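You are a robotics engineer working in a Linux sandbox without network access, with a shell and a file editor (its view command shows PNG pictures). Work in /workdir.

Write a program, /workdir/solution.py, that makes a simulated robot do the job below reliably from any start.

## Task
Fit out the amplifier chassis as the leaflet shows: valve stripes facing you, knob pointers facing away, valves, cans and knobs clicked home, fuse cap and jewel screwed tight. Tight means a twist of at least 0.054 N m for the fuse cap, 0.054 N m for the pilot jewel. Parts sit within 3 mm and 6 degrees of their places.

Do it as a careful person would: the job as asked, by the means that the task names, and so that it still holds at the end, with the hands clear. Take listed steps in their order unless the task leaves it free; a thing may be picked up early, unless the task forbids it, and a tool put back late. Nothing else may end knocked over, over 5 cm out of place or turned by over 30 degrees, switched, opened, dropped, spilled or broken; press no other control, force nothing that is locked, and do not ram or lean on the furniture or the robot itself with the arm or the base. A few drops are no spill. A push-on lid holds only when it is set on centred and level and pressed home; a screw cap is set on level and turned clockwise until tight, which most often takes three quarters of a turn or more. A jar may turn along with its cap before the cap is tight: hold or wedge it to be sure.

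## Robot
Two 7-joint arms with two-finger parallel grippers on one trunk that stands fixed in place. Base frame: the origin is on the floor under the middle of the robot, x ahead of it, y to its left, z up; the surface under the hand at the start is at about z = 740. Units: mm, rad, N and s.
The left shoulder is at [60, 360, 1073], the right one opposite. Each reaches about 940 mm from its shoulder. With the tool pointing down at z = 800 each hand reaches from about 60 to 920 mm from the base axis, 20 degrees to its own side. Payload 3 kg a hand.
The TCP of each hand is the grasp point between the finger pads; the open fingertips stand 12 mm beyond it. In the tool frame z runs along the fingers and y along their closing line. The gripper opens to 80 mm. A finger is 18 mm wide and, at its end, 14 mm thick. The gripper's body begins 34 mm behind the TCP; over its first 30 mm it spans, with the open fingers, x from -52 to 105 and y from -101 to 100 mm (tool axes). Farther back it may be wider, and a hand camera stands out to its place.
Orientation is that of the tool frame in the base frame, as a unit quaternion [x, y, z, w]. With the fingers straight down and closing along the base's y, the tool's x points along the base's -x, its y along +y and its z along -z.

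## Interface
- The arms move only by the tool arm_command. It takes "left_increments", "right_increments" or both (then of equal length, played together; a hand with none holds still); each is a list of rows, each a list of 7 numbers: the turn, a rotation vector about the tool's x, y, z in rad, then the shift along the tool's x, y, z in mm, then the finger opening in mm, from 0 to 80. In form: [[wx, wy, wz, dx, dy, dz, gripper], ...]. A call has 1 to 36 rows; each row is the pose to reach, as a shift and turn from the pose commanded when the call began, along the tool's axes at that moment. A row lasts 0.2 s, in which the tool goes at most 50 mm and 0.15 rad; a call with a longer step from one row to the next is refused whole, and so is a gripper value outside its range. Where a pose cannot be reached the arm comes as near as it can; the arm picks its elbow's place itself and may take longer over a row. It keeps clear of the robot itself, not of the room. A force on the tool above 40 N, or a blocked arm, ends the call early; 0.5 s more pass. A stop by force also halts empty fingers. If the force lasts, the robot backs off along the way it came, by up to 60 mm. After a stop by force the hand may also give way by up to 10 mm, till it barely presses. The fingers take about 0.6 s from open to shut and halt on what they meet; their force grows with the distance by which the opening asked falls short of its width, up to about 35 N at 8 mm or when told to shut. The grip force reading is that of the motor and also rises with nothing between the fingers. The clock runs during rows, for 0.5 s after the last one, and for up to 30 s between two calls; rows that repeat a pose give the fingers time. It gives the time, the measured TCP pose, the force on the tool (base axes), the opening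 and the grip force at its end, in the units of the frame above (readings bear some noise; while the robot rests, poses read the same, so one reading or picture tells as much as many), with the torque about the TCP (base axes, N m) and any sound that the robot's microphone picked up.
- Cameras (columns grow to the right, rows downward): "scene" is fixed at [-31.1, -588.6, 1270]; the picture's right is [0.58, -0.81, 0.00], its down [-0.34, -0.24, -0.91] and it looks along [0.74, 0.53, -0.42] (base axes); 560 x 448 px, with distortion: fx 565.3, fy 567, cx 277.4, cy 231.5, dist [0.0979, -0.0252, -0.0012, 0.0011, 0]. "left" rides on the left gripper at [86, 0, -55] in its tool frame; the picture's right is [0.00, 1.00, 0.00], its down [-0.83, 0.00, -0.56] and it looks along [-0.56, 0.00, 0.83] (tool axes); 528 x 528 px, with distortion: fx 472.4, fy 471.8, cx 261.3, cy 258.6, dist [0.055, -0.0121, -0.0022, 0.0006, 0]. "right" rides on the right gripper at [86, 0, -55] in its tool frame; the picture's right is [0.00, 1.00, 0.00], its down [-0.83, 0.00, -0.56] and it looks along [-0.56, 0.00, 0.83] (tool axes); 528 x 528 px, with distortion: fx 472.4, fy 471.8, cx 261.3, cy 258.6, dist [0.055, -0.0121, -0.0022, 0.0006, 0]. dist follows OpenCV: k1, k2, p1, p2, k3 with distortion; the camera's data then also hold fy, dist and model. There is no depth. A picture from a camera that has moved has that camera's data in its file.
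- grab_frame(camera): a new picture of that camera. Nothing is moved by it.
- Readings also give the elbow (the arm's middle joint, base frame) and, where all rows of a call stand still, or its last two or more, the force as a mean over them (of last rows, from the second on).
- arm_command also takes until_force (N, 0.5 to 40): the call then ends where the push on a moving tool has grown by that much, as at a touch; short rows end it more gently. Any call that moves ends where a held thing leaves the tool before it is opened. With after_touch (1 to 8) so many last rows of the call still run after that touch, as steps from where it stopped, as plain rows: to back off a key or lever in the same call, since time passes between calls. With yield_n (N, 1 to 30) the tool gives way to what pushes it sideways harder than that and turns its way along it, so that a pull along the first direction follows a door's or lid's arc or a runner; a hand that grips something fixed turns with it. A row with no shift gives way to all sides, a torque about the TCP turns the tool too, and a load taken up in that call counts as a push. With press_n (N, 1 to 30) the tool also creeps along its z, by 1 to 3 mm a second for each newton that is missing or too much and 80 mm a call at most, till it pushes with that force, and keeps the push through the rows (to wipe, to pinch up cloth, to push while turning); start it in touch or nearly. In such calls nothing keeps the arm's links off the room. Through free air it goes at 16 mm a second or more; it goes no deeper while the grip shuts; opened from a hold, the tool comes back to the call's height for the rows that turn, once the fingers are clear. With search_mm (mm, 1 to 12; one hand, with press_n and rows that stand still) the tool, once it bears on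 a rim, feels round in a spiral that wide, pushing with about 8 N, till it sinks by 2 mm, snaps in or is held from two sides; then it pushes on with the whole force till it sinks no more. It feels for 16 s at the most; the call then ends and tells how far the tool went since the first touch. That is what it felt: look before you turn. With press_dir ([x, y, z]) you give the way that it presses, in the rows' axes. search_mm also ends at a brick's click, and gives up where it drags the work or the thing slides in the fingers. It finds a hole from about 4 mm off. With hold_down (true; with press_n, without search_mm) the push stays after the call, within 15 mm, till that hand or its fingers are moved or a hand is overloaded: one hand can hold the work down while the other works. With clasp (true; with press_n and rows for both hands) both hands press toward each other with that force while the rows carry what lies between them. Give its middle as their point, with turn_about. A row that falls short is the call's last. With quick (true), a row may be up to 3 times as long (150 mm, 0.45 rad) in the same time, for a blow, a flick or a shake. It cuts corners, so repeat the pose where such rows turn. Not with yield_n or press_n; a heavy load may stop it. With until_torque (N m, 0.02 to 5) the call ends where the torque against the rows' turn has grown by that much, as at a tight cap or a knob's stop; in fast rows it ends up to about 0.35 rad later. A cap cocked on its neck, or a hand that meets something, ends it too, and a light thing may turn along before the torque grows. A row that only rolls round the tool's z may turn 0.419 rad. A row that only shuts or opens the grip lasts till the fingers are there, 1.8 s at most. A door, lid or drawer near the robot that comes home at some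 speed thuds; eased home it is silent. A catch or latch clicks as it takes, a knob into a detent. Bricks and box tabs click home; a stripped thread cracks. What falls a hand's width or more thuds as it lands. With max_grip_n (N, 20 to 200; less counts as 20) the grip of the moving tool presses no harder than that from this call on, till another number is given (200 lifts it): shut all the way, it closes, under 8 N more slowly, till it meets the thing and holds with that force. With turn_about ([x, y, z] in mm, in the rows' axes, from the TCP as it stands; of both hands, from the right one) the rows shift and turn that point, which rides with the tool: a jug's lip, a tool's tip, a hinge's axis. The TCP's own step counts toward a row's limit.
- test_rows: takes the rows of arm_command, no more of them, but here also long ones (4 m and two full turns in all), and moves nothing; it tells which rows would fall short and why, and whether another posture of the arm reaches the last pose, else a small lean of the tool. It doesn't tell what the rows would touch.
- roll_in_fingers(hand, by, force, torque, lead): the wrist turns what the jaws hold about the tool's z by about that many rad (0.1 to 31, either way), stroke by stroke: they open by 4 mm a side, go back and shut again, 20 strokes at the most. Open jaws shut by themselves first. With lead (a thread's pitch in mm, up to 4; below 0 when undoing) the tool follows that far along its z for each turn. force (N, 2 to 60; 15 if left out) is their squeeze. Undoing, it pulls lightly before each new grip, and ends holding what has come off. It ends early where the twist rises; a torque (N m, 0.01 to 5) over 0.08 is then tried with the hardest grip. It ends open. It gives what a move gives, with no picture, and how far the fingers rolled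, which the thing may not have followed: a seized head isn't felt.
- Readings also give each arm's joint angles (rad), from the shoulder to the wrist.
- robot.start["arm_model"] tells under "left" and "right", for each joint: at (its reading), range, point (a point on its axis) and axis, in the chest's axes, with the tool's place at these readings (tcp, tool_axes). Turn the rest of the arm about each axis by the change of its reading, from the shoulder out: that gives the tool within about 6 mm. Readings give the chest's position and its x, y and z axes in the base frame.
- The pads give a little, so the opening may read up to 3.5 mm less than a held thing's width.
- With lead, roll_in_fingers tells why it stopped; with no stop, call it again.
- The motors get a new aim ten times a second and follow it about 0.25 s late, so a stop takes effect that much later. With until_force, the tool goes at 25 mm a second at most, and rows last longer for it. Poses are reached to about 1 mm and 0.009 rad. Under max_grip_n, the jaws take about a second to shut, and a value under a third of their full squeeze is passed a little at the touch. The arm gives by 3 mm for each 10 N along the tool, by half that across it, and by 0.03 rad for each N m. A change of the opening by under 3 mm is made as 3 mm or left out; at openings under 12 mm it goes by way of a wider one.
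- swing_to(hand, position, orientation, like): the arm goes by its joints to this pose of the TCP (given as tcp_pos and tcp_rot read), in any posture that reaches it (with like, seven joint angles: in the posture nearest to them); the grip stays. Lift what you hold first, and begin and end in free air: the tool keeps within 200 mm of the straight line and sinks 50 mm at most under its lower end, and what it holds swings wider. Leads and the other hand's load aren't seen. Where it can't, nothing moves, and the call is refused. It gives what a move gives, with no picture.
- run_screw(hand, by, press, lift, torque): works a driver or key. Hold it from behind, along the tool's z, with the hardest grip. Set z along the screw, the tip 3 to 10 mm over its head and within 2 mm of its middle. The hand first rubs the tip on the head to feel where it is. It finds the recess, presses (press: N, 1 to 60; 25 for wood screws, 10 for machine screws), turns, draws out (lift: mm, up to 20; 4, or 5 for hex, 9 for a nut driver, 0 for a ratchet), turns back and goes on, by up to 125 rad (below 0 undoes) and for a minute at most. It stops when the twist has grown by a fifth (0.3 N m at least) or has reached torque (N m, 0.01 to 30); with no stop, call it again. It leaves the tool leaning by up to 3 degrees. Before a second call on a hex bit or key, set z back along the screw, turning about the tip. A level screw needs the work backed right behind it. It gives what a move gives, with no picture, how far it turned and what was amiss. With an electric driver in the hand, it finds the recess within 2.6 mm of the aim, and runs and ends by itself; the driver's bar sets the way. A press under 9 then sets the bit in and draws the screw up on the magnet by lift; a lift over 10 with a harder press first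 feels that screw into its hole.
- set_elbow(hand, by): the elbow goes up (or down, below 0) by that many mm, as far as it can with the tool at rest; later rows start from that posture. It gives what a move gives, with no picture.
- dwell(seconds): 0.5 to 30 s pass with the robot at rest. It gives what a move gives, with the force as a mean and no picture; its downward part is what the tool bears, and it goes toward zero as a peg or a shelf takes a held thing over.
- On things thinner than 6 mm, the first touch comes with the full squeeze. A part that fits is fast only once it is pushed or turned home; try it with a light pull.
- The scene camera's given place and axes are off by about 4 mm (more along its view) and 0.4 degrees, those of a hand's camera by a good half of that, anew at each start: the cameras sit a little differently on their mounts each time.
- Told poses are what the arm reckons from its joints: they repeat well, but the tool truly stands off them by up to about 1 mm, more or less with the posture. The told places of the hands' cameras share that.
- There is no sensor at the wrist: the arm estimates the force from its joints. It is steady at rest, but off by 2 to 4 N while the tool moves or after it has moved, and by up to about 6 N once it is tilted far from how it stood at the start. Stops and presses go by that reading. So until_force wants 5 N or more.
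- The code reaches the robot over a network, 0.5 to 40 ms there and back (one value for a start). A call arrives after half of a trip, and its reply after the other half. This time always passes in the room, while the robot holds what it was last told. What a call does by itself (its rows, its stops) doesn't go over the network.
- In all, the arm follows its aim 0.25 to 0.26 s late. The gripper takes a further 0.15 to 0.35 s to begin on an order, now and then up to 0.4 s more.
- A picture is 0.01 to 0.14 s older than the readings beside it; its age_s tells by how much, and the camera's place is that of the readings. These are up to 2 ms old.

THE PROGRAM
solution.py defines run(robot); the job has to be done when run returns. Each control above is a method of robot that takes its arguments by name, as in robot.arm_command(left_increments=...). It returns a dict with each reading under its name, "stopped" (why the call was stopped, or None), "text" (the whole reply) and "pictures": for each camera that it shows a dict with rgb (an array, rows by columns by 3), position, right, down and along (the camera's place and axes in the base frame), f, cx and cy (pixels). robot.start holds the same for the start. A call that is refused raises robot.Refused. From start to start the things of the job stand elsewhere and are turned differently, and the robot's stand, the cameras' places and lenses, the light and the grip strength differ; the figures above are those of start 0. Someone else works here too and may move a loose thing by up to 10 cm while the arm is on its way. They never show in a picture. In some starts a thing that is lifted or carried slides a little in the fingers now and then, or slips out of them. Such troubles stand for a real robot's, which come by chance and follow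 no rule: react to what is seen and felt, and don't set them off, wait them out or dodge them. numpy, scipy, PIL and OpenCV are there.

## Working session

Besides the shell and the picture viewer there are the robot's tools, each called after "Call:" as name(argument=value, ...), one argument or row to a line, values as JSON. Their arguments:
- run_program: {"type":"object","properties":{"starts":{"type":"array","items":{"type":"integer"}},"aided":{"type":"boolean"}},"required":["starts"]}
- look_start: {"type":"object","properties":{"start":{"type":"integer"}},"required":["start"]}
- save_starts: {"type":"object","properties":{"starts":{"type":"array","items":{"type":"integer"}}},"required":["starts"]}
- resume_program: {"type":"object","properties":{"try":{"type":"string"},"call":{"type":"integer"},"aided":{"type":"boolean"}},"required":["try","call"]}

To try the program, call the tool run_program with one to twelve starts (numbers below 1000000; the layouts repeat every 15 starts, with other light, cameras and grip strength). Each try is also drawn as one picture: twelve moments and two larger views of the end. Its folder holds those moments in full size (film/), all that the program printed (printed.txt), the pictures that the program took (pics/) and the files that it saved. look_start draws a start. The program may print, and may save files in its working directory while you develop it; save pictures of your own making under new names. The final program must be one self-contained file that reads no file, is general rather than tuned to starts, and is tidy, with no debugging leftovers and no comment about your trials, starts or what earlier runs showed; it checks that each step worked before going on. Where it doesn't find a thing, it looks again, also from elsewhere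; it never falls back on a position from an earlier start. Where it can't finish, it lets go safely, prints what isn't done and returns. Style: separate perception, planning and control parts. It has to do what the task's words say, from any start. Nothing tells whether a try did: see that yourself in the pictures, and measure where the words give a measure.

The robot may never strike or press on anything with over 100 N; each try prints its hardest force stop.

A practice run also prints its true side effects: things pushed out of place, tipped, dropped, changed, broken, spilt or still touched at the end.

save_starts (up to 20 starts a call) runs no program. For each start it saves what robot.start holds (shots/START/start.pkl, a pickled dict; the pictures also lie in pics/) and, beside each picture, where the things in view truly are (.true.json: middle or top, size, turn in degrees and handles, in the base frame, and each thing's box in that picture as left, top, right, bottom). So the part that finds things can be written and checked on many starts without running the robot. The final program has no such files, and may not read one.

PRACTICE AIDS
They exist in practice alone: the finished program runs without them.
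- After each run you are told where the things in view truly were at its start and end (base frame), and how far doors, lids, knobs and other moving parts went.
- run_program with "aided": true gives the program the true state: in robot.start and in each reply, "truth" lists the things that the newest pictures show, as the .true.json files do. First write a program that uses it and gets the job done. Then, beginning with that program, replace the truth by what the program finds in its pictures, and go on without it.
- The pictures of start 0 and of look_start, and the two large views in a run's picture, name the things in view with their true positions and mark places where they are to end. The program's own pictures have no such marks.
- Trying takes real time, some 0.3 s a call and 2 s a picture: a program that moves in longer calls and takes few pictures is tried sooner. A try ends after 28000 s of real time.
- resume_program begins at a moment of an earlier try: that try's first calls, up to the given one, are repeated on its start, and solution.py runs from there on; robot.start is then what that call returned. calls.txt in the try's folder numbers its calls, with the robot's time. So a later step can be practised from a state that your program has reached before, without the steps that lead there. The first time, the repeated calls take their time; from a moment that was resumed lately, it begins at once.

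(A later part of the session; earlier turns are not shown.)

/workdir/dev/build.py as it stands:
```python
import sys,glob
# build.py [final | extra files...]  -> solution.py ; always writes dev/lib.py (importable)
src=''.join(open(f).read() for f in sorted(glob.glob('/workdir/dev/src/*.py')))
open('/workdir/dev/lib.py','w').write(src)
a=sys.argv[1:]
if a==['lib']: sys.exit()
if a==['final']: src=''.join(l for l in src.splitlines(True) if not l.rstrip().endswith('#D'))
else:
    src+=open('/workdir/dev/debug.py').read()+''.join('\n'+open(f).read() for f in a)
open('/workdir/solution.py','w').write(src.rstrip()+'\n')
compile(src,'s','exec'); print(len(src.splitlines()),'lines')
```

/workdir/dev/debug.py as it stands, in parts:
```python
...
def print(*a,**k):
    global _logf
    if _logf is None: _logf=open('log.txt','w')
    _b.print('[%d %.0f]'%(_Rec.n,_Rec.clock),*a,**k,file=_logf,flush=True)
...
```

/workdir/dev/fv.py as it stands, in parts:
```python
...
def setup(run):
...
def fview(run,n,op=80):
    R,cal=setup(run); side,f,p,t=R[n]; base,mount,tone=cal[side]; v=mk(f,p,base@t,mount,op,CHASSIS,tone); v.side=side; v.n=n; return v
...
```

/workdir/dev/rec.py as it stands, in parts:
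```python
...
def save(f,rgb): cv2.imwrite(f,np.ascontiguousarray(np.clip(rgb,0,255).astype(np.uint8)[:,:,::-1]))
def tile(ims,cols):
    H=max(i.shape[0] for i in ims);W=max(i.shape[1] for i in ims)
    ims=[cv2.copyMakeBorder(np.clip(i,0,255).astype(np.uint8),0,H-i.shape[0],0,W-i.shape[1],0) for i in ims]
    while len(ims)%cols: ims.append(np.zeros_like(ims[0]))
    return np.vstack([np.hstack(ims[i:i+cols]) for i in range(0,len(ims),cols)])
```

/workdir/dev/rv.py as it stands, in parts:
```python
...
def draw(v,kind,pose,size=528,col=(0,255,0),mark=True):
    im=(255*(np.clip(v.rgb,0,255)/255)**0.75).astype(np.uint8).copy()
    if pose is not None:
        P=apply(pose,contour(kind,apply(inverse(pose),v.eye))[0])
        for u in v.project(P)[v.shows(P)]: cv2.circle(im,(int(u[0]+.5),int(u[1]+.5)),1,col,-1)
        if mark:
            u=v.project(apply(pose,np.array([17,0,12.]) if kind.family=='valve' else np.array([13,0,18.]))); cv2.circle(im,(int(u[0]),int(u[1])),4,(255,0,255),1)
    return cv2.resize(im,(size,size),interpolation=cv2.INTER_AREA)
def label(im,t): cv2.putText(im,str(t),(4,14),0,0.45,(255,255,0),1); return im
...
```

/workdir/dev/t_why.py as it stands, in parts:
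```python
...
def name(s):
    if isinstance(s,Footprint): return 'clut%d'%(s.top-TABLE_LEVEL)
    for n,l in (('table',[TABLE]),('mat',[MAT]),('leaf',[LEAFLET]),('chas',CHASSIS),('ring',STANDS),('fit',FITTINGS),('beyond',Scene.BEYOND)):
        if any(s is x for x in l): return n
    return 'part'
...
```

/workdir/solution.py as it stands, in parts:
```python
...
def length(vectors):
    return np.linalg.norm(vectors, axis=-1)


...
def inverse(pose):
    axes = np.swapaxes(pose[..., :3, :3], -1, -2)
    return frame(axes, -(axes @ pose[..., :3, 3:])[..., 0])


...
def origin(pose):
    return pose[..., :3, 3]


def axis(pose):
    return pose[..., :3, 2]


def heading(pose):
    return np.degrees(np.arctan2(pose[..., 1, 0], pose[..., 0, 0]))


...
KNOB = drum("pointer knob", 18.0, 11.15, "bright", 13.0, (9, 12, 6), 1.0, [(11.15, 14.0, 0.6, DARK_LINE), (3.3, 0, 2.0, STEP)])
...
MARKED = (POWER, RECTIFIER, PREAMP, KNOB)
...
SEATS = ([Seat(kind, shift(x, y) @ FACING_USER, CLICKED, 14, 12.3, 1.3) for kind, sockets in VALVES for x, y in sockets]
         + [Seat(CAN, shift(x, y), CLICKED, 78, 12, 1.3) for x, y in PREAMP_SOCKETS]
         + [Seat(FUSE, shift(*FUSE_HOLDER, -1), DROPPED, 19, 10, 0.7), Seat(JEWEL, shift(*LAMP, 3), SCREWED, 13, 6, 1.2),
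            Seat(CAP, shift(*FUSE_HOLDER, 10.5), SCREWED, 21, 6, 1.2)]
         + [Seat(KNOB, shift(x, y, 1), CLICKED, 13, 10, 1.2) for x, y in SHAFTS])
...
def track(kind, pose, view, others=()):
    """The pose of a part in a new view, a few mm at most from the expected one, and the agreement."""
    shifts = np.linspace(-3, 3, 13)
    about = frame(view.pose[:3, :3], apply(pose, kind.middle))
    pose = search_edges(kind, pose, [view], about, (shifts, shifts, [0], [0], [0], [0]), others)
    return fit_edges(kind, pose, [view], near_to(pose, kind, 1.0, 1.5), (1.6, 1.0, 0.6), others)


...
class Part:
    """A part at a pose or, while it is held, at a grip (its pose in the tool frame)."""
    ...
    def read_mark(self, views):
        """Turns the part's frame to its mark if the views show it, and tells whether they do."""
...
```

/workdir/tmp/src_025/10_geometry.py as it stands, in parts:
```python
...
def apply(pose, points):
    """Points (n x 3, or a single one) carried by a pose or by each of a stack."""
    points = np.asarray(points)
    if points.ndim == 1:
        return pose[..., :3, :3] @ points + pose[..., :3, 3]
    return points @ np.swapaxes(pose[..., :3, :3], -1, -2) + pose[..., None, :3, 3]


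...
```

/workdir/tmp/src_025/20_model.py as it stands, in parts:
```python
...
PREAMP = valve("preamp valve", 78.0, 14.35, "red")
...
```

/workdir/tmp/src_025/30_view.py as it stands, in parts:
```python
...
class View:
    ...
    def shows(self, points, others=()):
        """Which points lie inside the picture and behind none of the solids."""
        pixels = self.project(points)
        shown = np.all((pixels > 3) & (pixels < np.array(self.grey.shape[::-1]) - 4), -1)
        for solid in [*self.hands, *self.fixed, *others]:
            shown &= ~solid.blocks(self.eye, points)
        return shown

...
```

Call:
run_program(
  starts=[158,161,162,163,164,167,168,169,171,172],
)

```text
start 158: the program ran to its end; ended at 2098 s after 1193 calls; force stops 0; side effects: none; picture: runs/025_start158/film.png
truly, at the start (base frame, mm): amplifier chassis middle [648.0, 75.0, 811.0], turned -90.0 degrees; mains fuse middle [681.0, -170.0, 768.0], turned -90.0 degrees; power valve middle [587.0, 444.0, 768.0], turned -6.0 degrees; power valve middle [493.0, 291.0, 768.0], turned 83.0 degrees; power valve middle [660.0, 418.0, 768.0], turned -14.0 degrees; power valve middle [755.0, 363.0, 768.0], turned -86.0 degrees; preamp valve middle [541.0, 494.0, 756.0], turned 61.0 degrees; preamp valve middle [692.0, 330.0, 793.0], turned -78.0 degrees; rectifier valve middle [497.0, 143.0, 768.0], turned -92.0 degrees; screening can middle [823.0, -196.0, 772.0], turned -156.0 degrees; screening can middle [650.0, -312.0, 772.0], turned 138.0 degrees; pointer knob middle [467.0, -163.0, 751.0], turned -91.0 degrees; pointer knob middle [512.0, -286.0, 761.0], turned -40.0 degrees; pointer knob middle [618.0, -232.0, 761.0], turned -122.0 degrees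; pointer knob middle [706.0, -325.0, 751.0], turned -97.0 degrees; fuse cap middle [551.0, -183.0, 764.0], turned -134.0 degrees
truly, at the end (base frame, mm): amplifier chassis middle [648.0, 75.0, 811.0], turned -90.0 degrees; power valve middle [712.0, 47.0, 858.0], turned -90.0 degrees; power valve middle [713.0, 159.0, 858.0], turned -90.0 degrees; power valve middle [712.0, 103.0, 858.0], turned -90.0 degrees; power valve middle [713.0, -9.0, 858.0], turned -90.0 degrees; preamp valve middle [640.0, 135.0, 844.0], turned -90.0 degrees; preamp valve middle [640.0, 215.0, 844.0], turned -90.0 degrees; rectifier valve middle [641.0, 19.0, 850.0], turned -90.0 degrees; screening can middle [640.0, 215.0, 847.0], turned -140.0 degrees; screening can middle [640.0, 135.0, 847.0], turned -168.0 degrees; pointer knob middle [578.0, 114.0, 815.0], turned -87.0 degrees; pointer knob middle [578.0, 230.0, 815.0], turned -89.0 degrees; pointer knob middle [578.0, 172.0, 815.0], turned -90.0 degrees; pointer knob middle [578.0, 56.0, 815.0], turned -88.0 degrees; fuse cap middle [641.0, -75.0, 828.0], turned 75.0 degrees; pilot jewel middle [579.0, -75.0, 818.0], turned 42.0 degrees
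pointer knob at (-72, 155): the right hand does not get the pointer knob over its seat
pointer knob at (-72, 39): the pointer knob has been moved
pointer knob at (-72, 39): the pointer knob is not where it was
All parts are fitted.

start 161: the program ran to its end; ended at 2147 s after 1163 calls; force stops 0; side effects: none; picture: runs/025_start161/film.png
truly, at the start (base frame, mm): amplifier chassis middle [648.0, 75.0, 811.0], turned -90.0 degrees; mains fuse middle [681.0, -170.0, 768.0], turned -90.0 degrees; power valve middle [479.0, 78.0, 768.0], turned 117.0 degrees; power valve middle [493.0, 384.0, 768.0], turned -172.0 degrees; power valve middle [731.0, 478.0, 756.0], turned 81.0 degrees; power valve middle [795.0, 360.0, 768.0], turned -177.0 degrees; preamp valve middle [509.0, 149.0, 768.0], turned 114.0 degrees; preamp valve middle [695.0, 364.0, 768.0], turned -114.0 degrees; rectifier valve middle [520.0, 243.0, 768.0], turned -7.0 degrees; screening can middle [758.0, -164.0, 772.0], turned -160.0 degrees; screening can middle [582.0, -303.0, 772.0], turned -141.0 degrees; pointer knob middle [799.0, -320.0, 751.0], turned 4.0 degrees; pointer knob middle [483.0, 13.0, 761.0], turned 99.0 degrees; pointer knob middle [501.0, -144.0, 761.0], turned 76.0 degrees; pointer knob middle [457.0, -279.0, 751.0], turned -10.0 degrees; fuse cap middle [806.0, -232.0, 764.0], turned -58.0 degrees
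truly, at the end (base frame, mm): amplifier chassis middle [648.0, 75.0, 811.0], turned -90.0 degrees; power valve middle [712.0, 159.0, 858.0], turned -90.0 degrees; power valve middle [713.0, 47.0, 858.0], turned -90.0 degrees; power valve middle [713.0, -9.0, 858.0], turned -90.0 degrees; power valve middle [712.0, 103.0, 858.0], turned -90.0 degrees; rectifier valve middle [641.0, 19.0, 850.0], turned -90.0 degrees; screening can middle [640.0, 135.0, 847.0], turned -25.0 degrees; screening can middle [640.0, 215.0, 847.0], turned -160.0 degrees; pointer knob middle [578.0, 114.0, 815.0], turned -87.0 degrees; pointer knob middle [578.0, 172.0, 815.0], turned -90.0 degrees; pointer knob middle [578.0, 230.0, 815.0], turned -88.0 degrees; pointer knob middle [578.0, 56.0, 815.0], turned -89.0 degrees; fuse cap middle [640.0, -75.0, 828.0], turned -122.0 degrees; pilot jewel middle [578.0, -75.0, 818.0], turned -179.0 degrees
power valve at (62, -84): the power valve left the left hand
preamp valve at (-10, 140): the preamp valve cannot be made out in the right hand
pointer knob at (-72, 97): the pointer knob left the right hand
All parts are fitted.

start 162: the program ran to its end; ended at 1516 s after 860 calls; force stops 0; side effects: none; picture: runs/025_start162/film.png
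truly, at the start (base frame, mm): amplifier chassis middle [698.0, -25.0, 811.0], turned -90.0 degrees; mains fuse middle [731.0, -270.0, 768.0], turned -90.0 degrees; power valve middle [806.0, 342.0, 768.0], turned -65.0 degrees; power valve middle [873.0, 302.0, 768.0], turned 51.0 degrees; power valve middle [764.0, 275.0, 768.0], turned -69.0 degrees; power valve middle [814.0, 230.0, 807.0], turned -96.0 degrees; preamp valve middle [672.0, 270.0, 768.0], turned 87.0 degrees; preamp valve middle [742.0, 230.0, 793.0], turned -78.0 degrees; rectifier valve middle [529.0, 79.0, 767.0], turned 114.0 degrees; screening can middle [788.0, -296.0, 772.0], turned 133.0 degrees; screening can middle [885.0, -427.0, 768.0], turned -90.0 degrees; pointer knob middle [501.0, -257.0, 751.0], turned -92.0 degrees; pointer knob middle [547.0, -123.0, 761.0], turned -159.0 degrees; pointer knob middle [534.0, -344.0, 761.0], turned -118.0 degrees; pointer knob middle [570.0, -385.0, 761.0], turned 7.0 degrees; fuse cap middle [535.0, -83.0, 764.0], turned 83.0 degrees
truly, at the end (base frame, mm): amplifier chassis middle [698.0, -25.0, 811.0], turned -90.0 degrees; power valve middle [763.0, -53.0, 858.0], turned -90.0 degrees; power valve middle [762.0, 3.0, 858.0], turned -90.0 degrees; power valve middle [763.0, -109.0, 858.0], turned -90.0 degrees; power valve middle [763.0, 59.0, 858.0], turned -90.0 degrees; rectifier valve middle [691.0, -81.0, 850.0], turned -90.0 degrees; screening can middle [690.0, 115.0, 847.0], turned -160.0 degrees; screening can middle [690.0, 35.0, 847.0], turned -31.0 degrees; pointer knob middle [629.0, -44.0, 815.0], turned -88.0 degrees; pointer knob middle [628.0, 14.0, 815.0], turned -91.0 degrees; pointer knob middle [628.0, 130.0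, 815.0], turned -89.0 degrees; pointer knob middle [628.0, 72.0, 815.0], turned -89.0 degrees; fuse cap middle [691.0, -175.0, 828.0], turned -7.0 degrees; pilot jewel middle [629.0, -175.0, 818.0], turned -119.0 degrees
All parts are fitted.

start 163: the program ran to its end; ended at 1775 s after 961 calls; force stops 0; side effects: none; picture: runs/025_start163/film.png
truly, at the start (base frame, mm): amplifier chassis middle [498.0, -25.0, 811.0], turned -90.0 degrees; power valve middle [624.0, 375.0, 756.0], turned 97.0 degrees; power valve middle [616.0, 329.0, 768.0], turned -69.0 degrees; power valve middle [317.0, 384.0, 756.0], turned 147.0 degrees; power valve middle [677.0, 258.0, 768.0], turned 27.0 degrees; preamp valve middle [550.0, 363.0, 765.0], turned 112.0 degrees; preamp valve middle [590.0, 251.0, 768.0], turned -39.0 degrees; rectifier valve middle [344.0, 126.0, 768.0], turned -121.0 degrees; screening can middle [583.0, -300.0, 772.0], turned 52.0 degrees; screening can middle [652.0, -399.0, 772.0], turned -115.0 degrees; pointer knob middle [423.0, -420.0, 751.0], turned 7.0 degrees; pointer knob middle [364.0, -91.0, 761.0], turned 21.0 degrees; pointer knob middle [365.0, -9.0, 761.0], turned -90.0 degrees; pointer knob middle [418.0, -321.0, 761.0], turned -64.0 degrees; fuse cap middle [578.0, -373.0, 764.0], turned -13.0 degrees; pilot jewel middle [368.0, -180.0, 762.0], turned 69.0 degrees
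truly, at the end (base frame, mm): amplifier chassis middle [498.0, -25.0, 811.0], turned -90.0 degrees; power valve middle [562.0, 59.0, 858.0], turned -90.0 degrees; rectifier valve middle [490.0, -81.0, 850.0], turned -90.0 degrees; screening can middle [490.0, 35.0, 847.0], turned -165.0 degrees; screening can middle [490.0, 115.0, 847.0], turned -159.0 degrees; pointer knob middle [428.0, -44.0, 815.0], turned -90.0 degrees; pointer knob middle [428.0, 14.0, 815.0], turned -88.0 degrees; pointer knob middle [428.0, 72.0, 815.0], turned -90.0 degrees; pointer knob middle [428.0, 130.0, 815.0], turned -86.0 degrees; fuse cap middle [490.0, -175.0, 828.0], turned 58.0 degrees; pilot jewel middle [428.0, -175.0, 818.0], turned -59.0 degrees; plectrum tin middle [378.0, -480.0, 748.0], turned -84.0 degrees; tuner box middle [483.0, -478.0, 749.0], turned -3.0 degrees; mailer left inner wall middle [463.0, -576.0, 741.0], turned to 0.0 degrees (shut 90.0, open 0.0); mailer left wall top middle [463.0, -610.0, 741.0], turned to 0.0 degrees (shut 90.0, open 0.0)
truly, parts that move: mailer left inner wall turns from 90 (shut) to 0 (open) degrees: 0 at the start, 0 to 0 on the way, 0 at the end; mailer left wall top turns from 90 (shut) to 0 (open) degrees: 0 at the start, 0 to 0 on the way, 0 at the end
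power valve at (62, 28): the power valve cannot be made out in the left hand
pointer knob at (-72, -19): the fingers met something on their way to the pointer knob
All parts are fitted.

start 164: the program ran to its end; ended at 1736 s after 1003 calls; force stops 0; side effects: none; picture: runs/025_start164/film.png
truly, at the start (base frame, mm): amplifier chassis middle [498.0, -25.0, 811.0], turned -90.0 degrees; mains fuse middle [531.0, -270.0, 768.0], turned -90.0 degrees; power valve middle [349.0, -79.0, 768.0], turned -65.0 degrees; power valve middle [409.0, 428.0, 756.0], turned 138.0 degrees; power valve middle [347.0, 321.0, 768.0], turned -70.0 degrees; power valve middle [681.0, 269.0, 768.0], turned 22.0 degrees; preamp valve middle [619.0, 321.0, 767.0], turned -18.0 degrees; preamp valve middle [542.0, 230.0, 793.0], turned -78.0 degrees; rectifier valve middle [336.0, 43.0, 768.0], turned -83.0 degrees; screening can middle [620.0, -300.0, 772.0], turned -153.0 degrees; screening can middle [633.0, -442.0, 760.0], turned -93.0 degrees; pointer knob middle [523.0, -308.0, 761.0], turned -41.0 degrees; pointer knob middle [663.0, -374.0, 761.0], turned -108.0 degrees; pointer knob middle [405.0, -387.0, 761.0], turned 85.0 degrees; pointer knob middle [315.0, -397.0, 754.0], turned -122.0 degrees; fuse cap middle [373.0, -230.0, 764.0], turned -3.0 degrees
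truly, at the end (base frame, mm): amplifier chassis middle [498.0, -25.0, 811.0], turned -90.0 degrees; rectifier valve middle [490.0, -81.0, 850.0], turned -90.0 degrees; screening can middle [490.0, 35.0, 847.0], turned 126.0 degrees; pointer knob middle [428.0, 14.0, 815.0], turned -91.0 degrees; pointer knob middle [428.0, -44.0, 815.0], turned -89.0 degrees; fuse cap middle [490.0, -175.0, 828.0], turned -139.0 degrees; pilot jewel middle [428.0, -175.0, 818.0], turned 39.0 degrees; plectrum tin middle [378.0, -480.0, 748.0], turned -84.0 degrees; tuner box middle [483.0, -478.0, 749.0], turned -3.0 degrees; mailer left inner wall middle [463.0, -576.0, 741.0], turned to 0.0 degrees (shut 90.0, open 0.0)
truly, parts that move: mailer left inner wall turns from 90 (shut) to 0 (open) degrees: 0 at the start, 0 to 0 on the way, 0 at the end
preamp valve at (-10, 140): the preamp valve has slid in the fingers
All parts are fitted.

start 167: the program ran to its end; ended at 1876 s after 1049 calls; force stops 0; side effects: none; picture: runs/025_start167/film.png
truly, at the start (base frame, mm): amplifier chassis middle [598.0, 75.0, 811.0], turned -90.0 degrees; mains fuse middle [631.0, -170.0, 768.0], turned -90.0 degrees; power valve middle [464.0, 99.0, 768.0], turned -32.0 degrees; power valve middle [603.0, 395.0, 768.0], turned 163.0 degrees; power valve middle [709.0, 364.0, 768.0], turned -81.0 degrees; power valve middle [707.0, 292.0, 768.0], turned -112.0 degrees; preamp valve middle [438.0, 301.0, 768.0], turned -11.0 degrees; preamp valve middle [783.0, 335.0, 768.0], turned -6.0 degrees; rectifier valve middle [458.0, 415.0, 768.0], turned 20.0 degrees; screening can middle [749.0, -178.0, 772.0], turned 38.0 degrees; screening can middle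 [583.0, -321.0, 768.0], turned -64.0 degrees; pointer knob middle [409.0, -46.0, 751.0], turned -95.0 degrees; pointer knob middle [510.0, -207.0, 761.0], turned -146.0 degrees; pointer knob middle [550.0, -264.0, 761.0], turned -169.0 degrees; fuse cap middle [652.0, -316.0, 752.0], turned 179.0 degrees; pilot jewel middle [790.0, -258.0, 762.0], turned 69.0 degrees
truly, at the end (base frame, mm): amplifier chassis middle [598.0, 76.0, 811.0], turned -90.0 degrees; power valve middle [662.0, 47.0, 858.0], turned -90.0 degrees; power valve middle [662.0, 103.0, 858.0], turned -90.0 degrees; power valve middle [662.0, 159.0, 858.0], turned -90.0 degrees; power valve middle [662.0, -9.0, 858.0], turned -90.0 degrees; rectifier valve middle [590.0, 19.0, 850.0], turned -90.0 degrees; screening can middle [590.0, 216.0, 847.0], turned -159.0 degrees; screening can middle [590.0, 136.0, 847.0], turned -156.0 degrees; pointer knob middle [528.0, 57.0, 815.0], turned -89.0 degrees; pointer knob middle [528.0, 231.0, 815.0], turned -91.0 degrees; pointer knob middle [528.0, 173.0, 815.0], turned -90.0 degrees; pointer knob middle [528.0, 115.0, 815.0], turned -93.0 degrees; fuse cap middle [590.0, -74.0, 828.0], turned 144.0 degrees; pilot jewel middle [528.0, -74.0, 818.0], turned -22.0 degrees; mailer left front ear middle [466.0, -550.0, 741.0], turned to -0.0 degrees (shut 90.0, open 0.0); plectrum tin middle [478.0, -380.0, 748.0], turned -84.0 degrees
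truly, parts that move: mailer left inner wall turns from 90 (shut) to 0 (open) degrees: 0 at the start, 0 to 0 on the way, 0 at the end; mailer left front ear turns from 90 (shut) to 0 (open) degrees: -0 at the start, -0 to -0 on the way, -0 at the end
power valve at (62, -28): the power valve cannot be made out in the left hand
power valve at (62, -84): the power valve cannot be made out in the left hand
power valve at (62, -84): the power valve cannot be made out in the right hand
pointer knob at (-72, -19): the pointer knob left the left hand
All parts are fitted.

start 168: the program ran to its end; ended at 1915 s after 1096 calls; force stops 0; side effects: none; picture: runs/025_start168/film.png
truly, at the start (base frame, mm): amplifier chassis middle [548.0, 125.0, 811.0], turned -90.0 degrees; mains fuse middle [581.0, -120.0, 768.0], turned -90.0 degrees; power valve middle [552.0, 474.0, 768.0], turned -175.0 degrees; power valve middle [405.0, 305.0, 768.0], turned 28.0 degrees; power valve middle [677.0, 453.0, 768.0], turned 41.0 degrees; power valve middle [664.0, 380.0, 807.0], turned -96.0 degrees; preamp valve middle [435.0, 492.0, 768.0], turned -55.0 degrees; preamp valve middle [750.0, 404.0, 767.0], turned -96.0 degrees; rectifier valve middle [650.0, 524.0, 756.0], turned 89.0 degrees; screening can middle [754.0, -143.0, 772.0], turned 109.0 degrees; screening can middle [382.0, -133.0, 772.0], turned 5.0 degrees; pointer knob middle [665.0, -241.0, 761.0], turned -15.0 degrees; pointer knob middle [422.0, -240.0, 761.0], turned -31.0 degrees; pointer knob middle [359.0, 96.0, 751.0], turned 78.0 degrees; pointer knob middle [519.0, -161.0, 761.0], turned 147.0 degrees; fuse cap middle [559.0, -238.0, 764.0], turned -156.0 degrees
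truly, at the end (base frame, mm): amplifier chassis middle [548.0, 125.0, 811.0], turned -90.0 degrees; power valve middle [612.0, 41.0, 858.0], turned -90.0 degrees; power valve middle [612.0, 153.0, 858.0], turned -90.0 degrees; power valve middle [612.0, 209.0, 858.0], turned -90.0 degrees; power valve middle [612.0, 97.0, 858.0], turned -90.0 degrees; rectifier valve middle [540.0, 69.0, 850.0], turned -90.0 degrees; screening can middle [540.0, 185.0, 847.0], turned -165.0 degrees; screening can middle [540.0, 265.0, 847.0], turned 140.0 degrees; pointer knob middle [478.0, 164.0, 815.0], turned -88.0 degrees; pointer knob middle [478.0, 222.0, 815.0], turned -90.0 degrees; pointer knob middle [478.0, 106.0, 815.0], turned -88.0 degrees; pointer knob middle [478.0, 280.0, 815.0], turned -92.0 degrees; fuse cap middle [540.0, -25.0, 828.0], turned 113.0 degrees; pilot jewel middle [478.0, -25.0, 818.0], turned -87.0 degrees; mailer left front ear middle [416.0, -500.0, 741.0], turned to -0.0 degrees (shut 90.0, open 0.0)
truly, parts that move: mailer left front ear turns from 90 (shut) to 0 (open) degrees: -0 at the start, -0 to -0 on the way, -0 at the end
All parts are fitted.

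start 169: the program ran to its end; ended at 1809 s after 1075 calls; force stops 0; side effects: none; picture: runs/025_start169/film.png
truly, at the start (base frame, mm): amplifier chassis middle [610.0, 36.0, 811.0], turned -92.0 degrees; mains fuse middle [634.0, -210.0, 768.0], turned -92.0 degrees; power valve middle [744.0, 353.0, 768.0], turned -46.0 degrees; power valve middle [404.0, 311.0, 756.0], turned -140.0 degrees; power valve middle [528.0, 539.0, 756.0], turned 80.0 degrees; power valve middle [789.0, 300.0, 768.0], turned 139.0 degrees; preamp valve middle [430.0, 219.0, 762.0], turned 79.0 degrees; preamp valve middle [663.0, 290.0, 793.0], turned -80.0 degrees; rectifier valve middle [441.0, 252.0, 766.0], turned 112.0 degrees; screening can middle [746.0, -233.0, 772.0], turned 116.0 degrees; screening can middle [708.0, -391.0, 761.0], turned -105.0 degrees; pointer knob middle [441.0, -299.0, 761.0], turned -18.0 degrees; pointer knob middle [650.0, -382.0, 751.0], turned -7.0 degrees; pointer knob middle [569.0, -311.0, 761.0], turned 151.0 degrees; pointer knob middle [462.0, -201.0, 761.0], turned 90.0 degrees; fuse cap middle [472.0, -69.0, 764.0], turned 78.0 degrees
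truly, at the end (base frame, mm): amplifier chassis middle [610.0, 36.0, 811.0], turned -92.0 degrees; rectifier valve middle [600.0, -19.0, 850.0], turned -92.0 degrees; screening can middle [604.0, 97.0, 847.0], turned -40.0 degrees; pointer knob middle [544.0, 136.0, 815.0], turned -92.0 degrees; pointer knob middle [540.0, 20.0, 815.0], turned -92.0 degrees; pointer knob middle [542.0, 78.0, 815.0], turned -94.0 degrees; pointer knob middle [546.0, 194.0, 815.0], turned -89.0 degrees; pilot jewel middle [535.0, -111.0, 818.0], turned 94.0 degrees; plectrum tin middle [478.0, -430.0, 748.0], turned -84.0 degrees; mailer left front ear middle [466.0, -600.0, 741.0], turned to -0.0 degrees (shut 90.0, open 0.0)
truly, parts that move: mailer left front ear turns from 90 (shut) to 0 (open) degrees: -0 at the start, -0 to -0 on the way, -0 at the end
All parts are fitted.

start 171: the program ran to its end; ended at 2092 s after 1182 calls; force stops 0; side effects: none; picture: runs/025_start171/film.png
truly, at the start (base frame, mm): amplifier chassis middle [548.0, 25.0, 811.0], turned -90.0 degrees; mains fuse middle [581.0, -220.0, 768.0], turned -90.0 degrees; power valve middle [534.0, 239.0, 768.0], turned -92.0 degrees; power valve middle [396.0, 194.0, 768.0], turned -1.0 degrees; power valve middle [559.0, 454.0, 756.0], turned -85.0 degrees; power valve middle [664.0, 280.0, 807.0], turned -96.0 degrees; preamp valve middle [369.0, 49.0, 764.0], turned 136.0 degrees; preamp valve middle [717.0, 274.0, 768.0], turned -154.0 degrees; rectifier valve middle [652.0, 398.0, 768.0], turned 172.0 degrees; screening can middle [697.0, -219.0, 772.0], turned -3.0 degrees; screening can middle [492.0, -384.0, 765.0], turned -63.0 degrees; pointer knob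 middle [430.0, -272.0, 761.0], turned -92.0 degrees; pointer knob middle [418.0, -324.0, 761.0], turned 98.0 degrees; pointer knob middle [591.0, -313.0, 761.0], turned 122.0 degrees; pointer knob middle [365.0, -2.0, 754.0], turned 162.0 degrees; fuse cap middle [393.0, -150.0, 764.0], turned -156.0 degrees
truly, at the end (base frame, mm): amplifier chassis middle [548.0, 25.0, 811.0], turned -90.0 degrees; power valve middle [612.0, -59.0, 858.0], turned -90.0 degrees; power valve middle [612.0, 53.0, 858.0], turned -90.0 degrees; power valve middle [612.0, 109.0, 858.0], turned -90.0 degrees; power valve middle [612.0, -3.0, 858.0], turned -90.0 degrees; preamp valve middle [540.0, 165.0, 844.0], turned -90.0 degrees; preamp valve middle [540.0, 85.0, 844.0], turned -90.0 degrees; rectifier valve middle [540.0, -31.0, 850.0], turned -90.0 degrees; screening can middle [540.0, 165.0, 847.0], turned -159.0 degrees; screening can middle [540.0, 85.0, 847.0], turned -45.0 degrees; pointer knob middle [478.0, 122.0, 815.0], turned -91.0 degrees; pointer knob middle [478.0, 64.0, 815.0], turned -86.0 degrees; pointer knob middle [478.0, 180.0, 815.0], turned -92.0 degrees; pointer knob middle [478.0, 6.0, 815.0], turned -87.0 degrees; fuse cap middle [540.0, -125.0, 828.0], turned 115.0 degrees; pilot jewel middle [478.0, -125.0, 818.0], turned 83.0 degrees
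screening can at (-10, 60): the screening can cannot be made out in the right hand
screening can at (-10, 60): the screening can cannot be made out in the right hand
pointer knob at (-72, 155): the pointer knob has been moved
All parts are fitted.

start 172: the program ran to its end; ended at 2056 s after 1135 calls; force stops 0; side effects: none; picture: runs/025_start172/film.png
truly, at the start (base frame, mm): amplifier chassis middle [598.0, 75.0, 811.0], turned -90.0 degrees; mains fuse middle [631.0, -170.0, 768.0], turned -90.0 degrees; power valve middle [464.0, 117.0, 768.0], turned -33.0 degrees; power valve middle [449.0, 260.0, 768.0], turned -57.0 degrees; power valve middle [707.0, 401.0, 768.0], turned 137.0 degrees; power valve middle [751.0, 329.0, 768.0], turned 153.0 degrees; preamp valve middle [599.0, 521.0, 756.0], turned -114.0 degrees; preamp valve middle [677.0, 300.0, 768.0], turned 73.0 degrees; rectifier valve middle [532.0, 350.0, 768.0], turned 173.0 degrees; screening can middle [794.0, -201.0, 772.0], turned 35.0 degrees; screening can middle [555.0, -183.0, 772.0], turned -39.0 degrees; pointer knob middle [620.0, -257.0, 761.0], turned -88.0 degrees; pointer knob middle [733.0, -318.0, 754.0], turned -133.0 degrees; pointer knob middle [451.0, -155.0, 761.0], turned 23.0 degrees; pointer knob middle [675.0, -225.0, 761.0], turned -65.0 degrees; fuse cap middle [548.0, -288.0, 764.0], turned 11.0 degrees
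truly, at the end (base frame, mm): amplifier chassis middle [598.0, 75.0, 811.0], turned -90.0 degrees; power valve middle [663.0, -9.0, 858.0], turned -90.0 degrees; power valve middle [662.0, 47.0, 858.0], turned -90.0 degrees; power valve middle [662.0, 159.0, 858.0], turned -90.0 degrees; power valve middle [662.0, 103.0, 858.0], turned -90.0 degrees; rectifier valve middle [590.0, 19.0, 850.0], turned -90.0 degrees; screening can middle [590.0, 215.0, 847.0], turned -160.0 degrees; screening can middle [590.0, 135.0, 847.0], turned -165.0 degrees; pointer knob middle [528.0, 172.0, 815.0], turned -90.0 degrees; pointer knob middle [528.0, 114.0, 815.0], turned -88.0 degrees; pointer knob middle [528.0, 56.0, 815.0], turned -90.0 degrees; pointer knob middle [528.0, 230.0, 815.0], turned -91.0 degrees; fuse cap middle [590.0, -75.0, 828.0], turned -55.0 degrees; pilot jewel middle [528.0, -75.0, 818.0], turned 18.0 degrees; mailer left front ear middle [466.0, -550.0, 741.0], turned to -0.0 degrees (shut 90.0, open 0.0); plectrum tin middle [478.0, -380.0, 748.0], turned -84.0 degrees
truly, parts that move: mailer left front ear turns from 90 (shut) to 0 (open) degrees: -0 at the start, -0 to -0 on the way, -0 at the end
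pointer knob at (-72, 97): the pointer knob has slid in the fingers
All parts are fitted.
```

```bash
cd /workdir; for d in runs/025_*; do cmp -s solution.py $d/solution.py && echo "$d same" || echo "$d DIFFERENT"; done; ls runs/025_start164 runs/025_start164/film; python3 -c "
from PIL import Image
import glob
print(Image.open('/workdir/runs/025_start164/film.png').size)
for f in sorted(glob.glob('/workdir/runs/025_start164/film/*')): print(f, Image.open(f).size if f.endswith('png') or f.endswith('jpg') else '')"
```

```text
runs/025_start158 same
runs/025_start161 same
runs/025_start162 same
runs/025_start163 same
runs/025_start164 same
runs/025_start167 same
runs/025_start168 same
runs/025_start169 same
runs/025_start171 same
runs/025_start172 same
runs/025_start164:
calls.txt
film
film.png
pics
printed.txt
solution.py

runs/025_start164/film:
00_0s.png
01_42s.png
02_137s.png
03_195s.png
04_289s.png
05_405s.png
06_628s.png
07_875s.png
08_1082s.png
09_1264s.png
10_1557s.png
11_1736s.png
(1280, 1000)
/workdir/runs/025_start164/film/00_0s.png (640, 400)
/workdir/runs/025_start164/film/01_42s.png (640, 400)
/workdir/runs/025_start164/film/02_137s.png (640, 400)
/workdir/runs/025_start164/film/03_195s.png (640, 400)
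/workdir/runs/025_start164/film/04_289s.png (640, 400)
/workdir/runs/025_start164/film/05_405s.png (640, 400)
/workdir/runs/025_start164/film/06_628s.png (640, 400)
/workdir/runs/025_start164/film/07_875s.png (640, 400)
/workdir/runs/025_start164/film/08_1082s.png (640, 400)
/workdir/runs/025_start164/film/09_1264s.png (640, 400)
/workdir/runs/025_start164/film/10_1557s.png (640, 400)
/workdir/runs/025_start164/film/11_1736s.png (640, 400)
```

View /workdir/runs/025_start164/film.png

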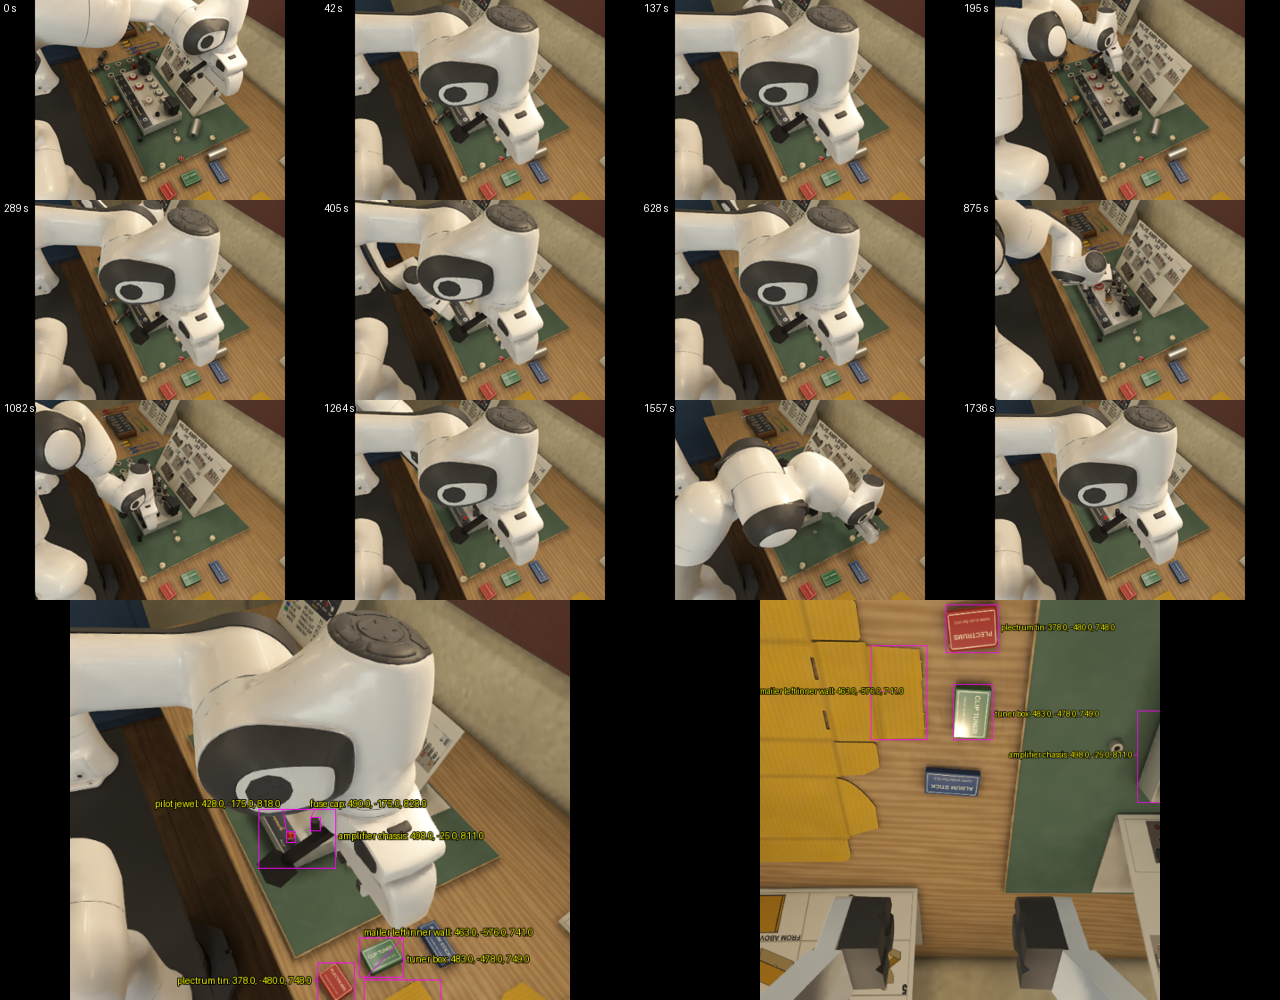

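```bash
cd /workdir/dev; python3 build.py lib >/dev/null; cmp ../solution.py ../runs/025_start164/solution.py && echo "solution.py untouched"; cat > t_verify.py <<'EOF'
from fv import *
from rv import draw,label
import sys
for st in sys.argv[1:]:
    run='025_start'+st; R,cal=setup(run); out=[]; ims=[]
    for seat in SEATS:
        # the check picture is taken 50 mm above the place where the part was let go
        want=origin(seat.pose)+Z*(seat.kind.crown+53); ns=[n for n in R if length(origin(cal[R[n][0]][0]@R[n][3])-want)<(22 if seat.kind is KNOB else 13) and axis(cal[R[n][0]][0]@R[n][3])[2]<-0.88]
        best=None
        for n in ns[::-1]:
            v=fview(run,n,seat.kind.width+8); pose,a=track(seat.kind,seat.pose,v); p=Part(seat.kind,pose); p.read_mark([v]); off=inverse(seat.pose)@p.pose
            if best is None or a>best[0]: best=(a,n,off,p,v)
        if best is None: out.append('%s: no picture'%seat); continue
        a,n,off,p,v=best; ims.append(label(draw(v,None,None,200),'%s %d'%(st,n)))
        out.append('%s a%.2f xy%.1f z%.1f%s'%(seat.kind.name.split()[0][:4]+seat.kind.name.split()[1][0],a,length(origin(off)[:2]),origin(off)[2],(' yaw%.0f'%heading(off) if p.marked else ' yaw?') if seat.kind in MARKED else ''))
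    print(st,' | '.join(out),flush=True); save('/workdir/tmp/v%s.png'%st,tile(ims,8))
EOF
export OMP_NUM_THREADS=1; (timeout 500 python3 t_verify.py 158 161 162 163 164 > ../tmp/a.txt 2>&1 &  timeout 500 python3 t_verify.py 167 168 169 171 172 > ../tmp/b.txt 2>&1; wait); cat ../tmp/a.txt ../tmp/b.txt
```

```text
solution.py untouched
158 powev a0.55 xy0.3 z0.3 yaw0 | powev a0.55 xy0.4 z0.2 yaw-0 | powev a0.56 xy0.3 z-0.2 yaw-0 | powev a0.51 xy0.6 z0.0 yaw1 | rectv a0.53 xy0.2 z0.2 yaw0 | preav a0.60 xy0.8 z0.4 yaw1 | preav a0.56 xy0.6 z-0.5 yaw1 | screc a0.60 xy0.2 z-0.8 | screc a0.50 xy1.2 z-1.0 | mainf a0.41 xy2.3 z-1.4 | piloj a0.62 xy0.4 z0.3 | fusec a0.48 xy1.2 z-0.2 | poink a0.28 xy0.9 z-0.1 yaw1 | poink a0.47 xy0.4 z0.5 yaw-0 | poink a0.37 xy0.6 z0.4 yaw3 | poink a0.36 xy0.7 z0.2 yaw3
161 powev a0.54 xy0.6 z0.1 yaw0 | powev a0.56 xy0.4 z-0.2 yaw1 | powev a0.58 xy1.1 z-0.1 yaw1 | powev a0.57 xy0.2 z0.1 yaw1 | rectv a0.51 xy0.2 z0.1 yaw0 | preav a0.62 xy0.3 z-0.1 yaw0 | preav a0.59 xy0.2 z-0.3 yaw-0 | screc a0.54 xy0.4 z-0.7 | screc a0.55 xy1.1 z-1.4 | mainf a0.42 xy2.1 z-1.5 | piloj a0.63 xy0.7 z-0.0 | fusec a0.53 xy1.1 z-0.2 | poink a0.34 xy0.3 z0.1 yaw2 | poink a0.46 xy0.2 z0.3 yaw0 | poink a0.42 xy0.8 z0.5 yaw3 | poink a0.38 xy0.1 z0.3 yaw1
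162 powev a0.55 xy0.2 z0.2 yaw-0 | powev a0.55 xy0.5 z0.0 yaw1 | powev a0.57 xy0.3 z-0.0 yaw-0 | powev a0.50 xy0.5 z0.2 yaw1 | rectv a0.54 xy0.3 z0.2 yaw0 | preav a0.61 xy0.5 z0.1 yaw1 | preav a0.58 xy0.5 z0.1 yaw-0 | screc a0.59 xy0.5 z0.2 | screc a0.61 xy0.2 z-0.5 | mainf a0.40 xy1.1 z-0.7 | piloj a0.64 xy0.2 z0.1 | fusec a0.49 xy0.3 z0.1 | poink a0.37 xy1.4 z0.2 yaw1 | poink a0.37 xy0.2 z-0.1 yaw1 | poink a0.34 xy0.9 z-0.1 yaw-0 | poink a0.49 xy0.7 z0.5 yaw2
163 powev a0.56 xy0.1 z0.3 yaw0 | powev a0.57 xy0.6 z0.1 yaw1 | powev a0.57 xy0.3 z0.2 yaw-1 | powev a0.53 xy0.5 z0.8 yaw0 | rectv a0.53 xy0.3 z0.1 yaw-0 | preav a0.60 xy0.5 z0.1 yaw0 | preav a0.59 xy0.6 z-0.0 yaw-0 | screc a0.56 xy0.3 z0.1 | screc a0.53 xy0.1 z-0.1 | mainf a0.37 xy0.6 z-0.5 | piloj a0.64 xy0.7 z-0.0 | fusec a0.53 xy0.8 z-0.1 | poink a0.35 xy1.3 z0.1 yaw4 | poink a0.42 xy1.3 z0.2 yaw0 | poink a0.41 xy0.6 z0.2 yaw3 | poink a0.46 xy0.6 z0.4 yaw1
164 powev a0.53 xy0.2 z0.3 yaw0 | powev a0.58 xy0.7 z0.0 yaw1 | powev a0.53 xy0.6 z0.2 yaw1 | powev a0.54 xy0.9 z0.3 yaw1 | rectv a0.57 xy0.3 z0.2 yaw-0 | preav a0.56 xy0.4 z0.1 yaw0 | preav a0.33 xy0.7 z-0.0 yaw-4 | screc a0.67 xy0.5 z-0.6 | screc a0.60 xy0.3 z-0.8 | mainf a0.30 xy1.0 z-0.0 | piloj a0.63 xy0.6 z0.3 | fusec a0.52 xy1.2 z-0.1 | poink a0.48 xy0.3 z0.5 yaw-1 | poink a0.38 xy0.2 z0.1 yaw0 | poink a0.33 xy0.4 z0.0 yaw-1 | poink a0.44 xy1.7 z-0.1 yaw1
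167 powev a0.56 xy0.2 z0.1 yaw-0 | powev a0.55 xy0.3 z0.2 yaw0 | powev a0.57 xy0.4 z-0.4 yaw1 | powev a0.56 xy0.6 z-0.2 yaw0 | rectv a0.55 xy0.7 z0.3 yaw0 | preav a0.59 xy0.2 z0.3 yaw0 | preav a0.57 xy0.5 z-0.1 yaw0 | screc a0.56 xy0.8 z-0.4 | screc a0.55 xy0.9 z-0.7 | mainf a0.41 xy1.2 z-0.5 | piloj a0.61 xy0.8 z0.1 | fusec a0.40 xy1.0 z-0.6 | poink a0.56 xy0.9 z0.1 yaw-1 | poink a0.44 xy0.6 z0.1 yaw-0 | poink a0.36 xy0.7 z0.1 yaw-3 | poink a0.41 xy0.8 z0.2 yaw2
168 powev a0.54 xy0.6 z0.2 yaw-0 | powev a0.58 xy0.1 z0.3 yaw1 | powev a0.58 xy0.4 z0.2 yaw-0 | powev a0.57 xy0.5 z0.1 yaw1 | rectv a0.59 xy0.4 z0.5 yaw0 | preav a0.13 xy2.2 z1.5 yaw? | preav a0.62 xy0.2 z0.4 yaw0 | screc a0.54 xy0.4 z-1.0 | screc a0.57 xy0.5 z-0.9 | mainf a0.41 xy0.6 z-0.4 | piloj a0.62 xy0.3 z0.0 | fusec a0.45 xy0.2 z0.3 | poink a0.55 xy0.3 z0.4 yaw-1 | poink a0.48 xy0.4 z0.3 yaw-0 | poink a0.36 xy0.5 z0.2 yaw2 | poink a0.37 xy0.4 z0.2 yaw2
169 powev a0.58 xy0.6 z0.3 yaw0 | powev a0.58 xy0.1 z0.1 yaw-0 | powev a0.56 xy0.4 z0.1 yaw-0 | powev a0.56 xy0.2 z0.3 yaw1 | rectv a0.51 xy0.3 z0.3 yaw-0 | preav a0.59 xy0.1 z-0.1 yaw0 | preav a0.60 xy0.3 z-0.4 yaw0 | screc a0.57 xy0.8 z-0.1 | screc a0.52 xy0.4 z-0.2 | mainf a0.36 xy0.1 z0.0 | piloj a0.63 xy0.4 z-0.1 | fusec a0.37 xy1.4 z-0.8 | poink a0.38 xy1.4 z0.4 yaw3 | poink a0.44 xy0.4 z-0.1 yaw-0 | poink a0.34 xy1.7 z0.1 yaw-2 | poink a0.41 xy0.7 z-0.1 yaw0
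171 powev a0.56 xy0.4 z0.3 yaw0 | powev a0.52 xy0.6 z0.2 yaw-0 | powev a0.54 xy0.2 z0.2 yaw-0 | powev a0.55 xy0.5 z0.5 yaw0 | rectv a0.52 xy0.1 z0.2 yaw0 | preav a0.37 xy1.7 z-0.0 yaw4 | preav a0.58 xy0.7 z-0.3 yaw-0 | screc a0.51 xy0.5 z-0.7 | screc a0.58 xy0.2 z-0.4 | mainf a0.38 xy0.5 z-0.4 | piloj a0.62 xy0.7 z0.2 | fusec a0.55 xy0.3 z-0.0 | poink a0.38 xy1.0 z0.3 yaw-3 | poink a0.29 xy1.1 z-0.1 yaw-1 | poink a0.46 xy0.3 z0.4 yaw4 | poink a0.38 xy0.2 z0.6 yaw3
172 powev a0.53 xy0.6 z0.1 yaw0 | powev a0.58 xy0.3 z0.3 yaw1 | powev a0.59 xy0.4 z-0.1 yaw0 | powev a0.52 xy0.8 z0.3 yaw0 | rectv a0.59 xy0.1 z-0.0 yaw0 | preav a0.56 xy1.1 z0.1 yaw0 | preav a0.40 xy1.6 z-0.1 yaw-4 | screc a0.56 xy0.5 z-0.5 | screc a0.55 xy0.5 z0.0 | mainf a0.41 xy0.3 z-0.3 | piloj a0.67 xy0.1 z0.2 | fusec a0.49 xy0.8 z-0.1 | poink a0.50 xy0.6 z0.2 yaw-1 | poink a0.40 xy1.1 z0.1 yaw-0 | poink a0.39 xy0.4 z0.4 yaw3 | poink a0.37 xy0.5 z0.0 yaw-0
```

```bash
cd /workdir/dev; cat > t_verify2.py <<'EOF'
from fv import *
from rv import draw,label
ims=[]
for st,k in (('168',5),('164',6),('172',6),('171',5)):
    run='025_start'+st; R,cal=setup(run); seat=SEATS[k]; rows=[]
    for n in R:
        T=cal[R[n][0]][0]@R[n][3]; d=origin(T)-origin(seat.pose)
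        if length(d[:2])<110 and 70<d[2]<210 and axis(T)[2]<-0.85:
            v=fview(run,n,40)
            if not v.shows(apply(seat.pose,np.array([[16.,0,24]])))[0]: continue
            pose,a=track(PREAMP,seat.pose,v); p=Part(PREAMP,pose); p.read_mark([v]); off=inverse(seat.pose)@p.pose
            rows.append((a,n,np.round(d).tolist(),np.round(origin(off),1).tolist(),round(heading(off),1) if p.marked else None,v,pose))
    rows.sort(key=lambda r:-r[0]); print(st,seat)
    for r in rows[:4]: print('   a%.2f'%r[0],*r[1:5])
    ims+=[label(draw(r[5],None,None,380),'%s %d'%(st,r[1])) for r in rows[:2]]
save('/workdir/tmp/m.png',tile(ims,4))
EOF
rm -f ../tmp/m.png; OMP_NUM_THREADS=1 timeout 400 python3 t_verify2.py
```

```text
168 preamp valve at (-10, 140)
   a0.74 591 [2.0, -81.0, 91.0] [-0.7, -0.0, 0.0] -0.1
   a0.66 607 [-1.0, -80.0, 113.0] [-0.1, 0.1, 0.4] -0.0
   a0.56 398 [3.0, -5.0, 104.0] [-0.4, -0.1, -0.4] 0.8
   a0.39 638 [1.0, -0.0, 162.0] [1.7, 1.5, 0.2] None
164 preamp valve at (-10, 60)
   a0.59 546 [1.0, 80.0, 159.0] [-0.1, 0.2, -0.0] None
   a0.58 595 [0.0, -1.0, 162.0] [-0.2, -0.1, 0.2] 0.3
   a0.58 560 [-1.0, 81.0, 120.0] [0.2, 0.2, -0.1] None
   a0.38 44 [38.0, -6.0, 191.0] [-2.1, -1.9, -1.0] None
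172 preamp valve at (-10, 60)
   a0.58 643 [0.0, 80.0, 121.0] [0.2, 0.3, -0.4] None
   a0.56 628 [0.0, 80.0, 163.0] [0.5, 0.2, -0.1] None
   a0.51 677 [1.0, 0.0, 162.0] [0.2, -0.1, -0.3] None
   a0.40 597 [-1.0, 0.0, 113.0] [0.2, 1.6, -0.1] -4.4
171 preamp valve at (-10, 140)
   a0.61 675 [1.0, -80.0, 113.0] [-0.5, -0.1, 0.2] -0.2
   a0.46 45 [39.0, -85.0, 192.0] [-2.4, 1.8, 0.8] None
   a0.38 536 [2.0, 1.0, 91.0] [3.0, -0.7, -1.6] None
   a0.37 659 [2.0, -80.0, 91.0] [-1.1, 0.2, 1.0] None
```

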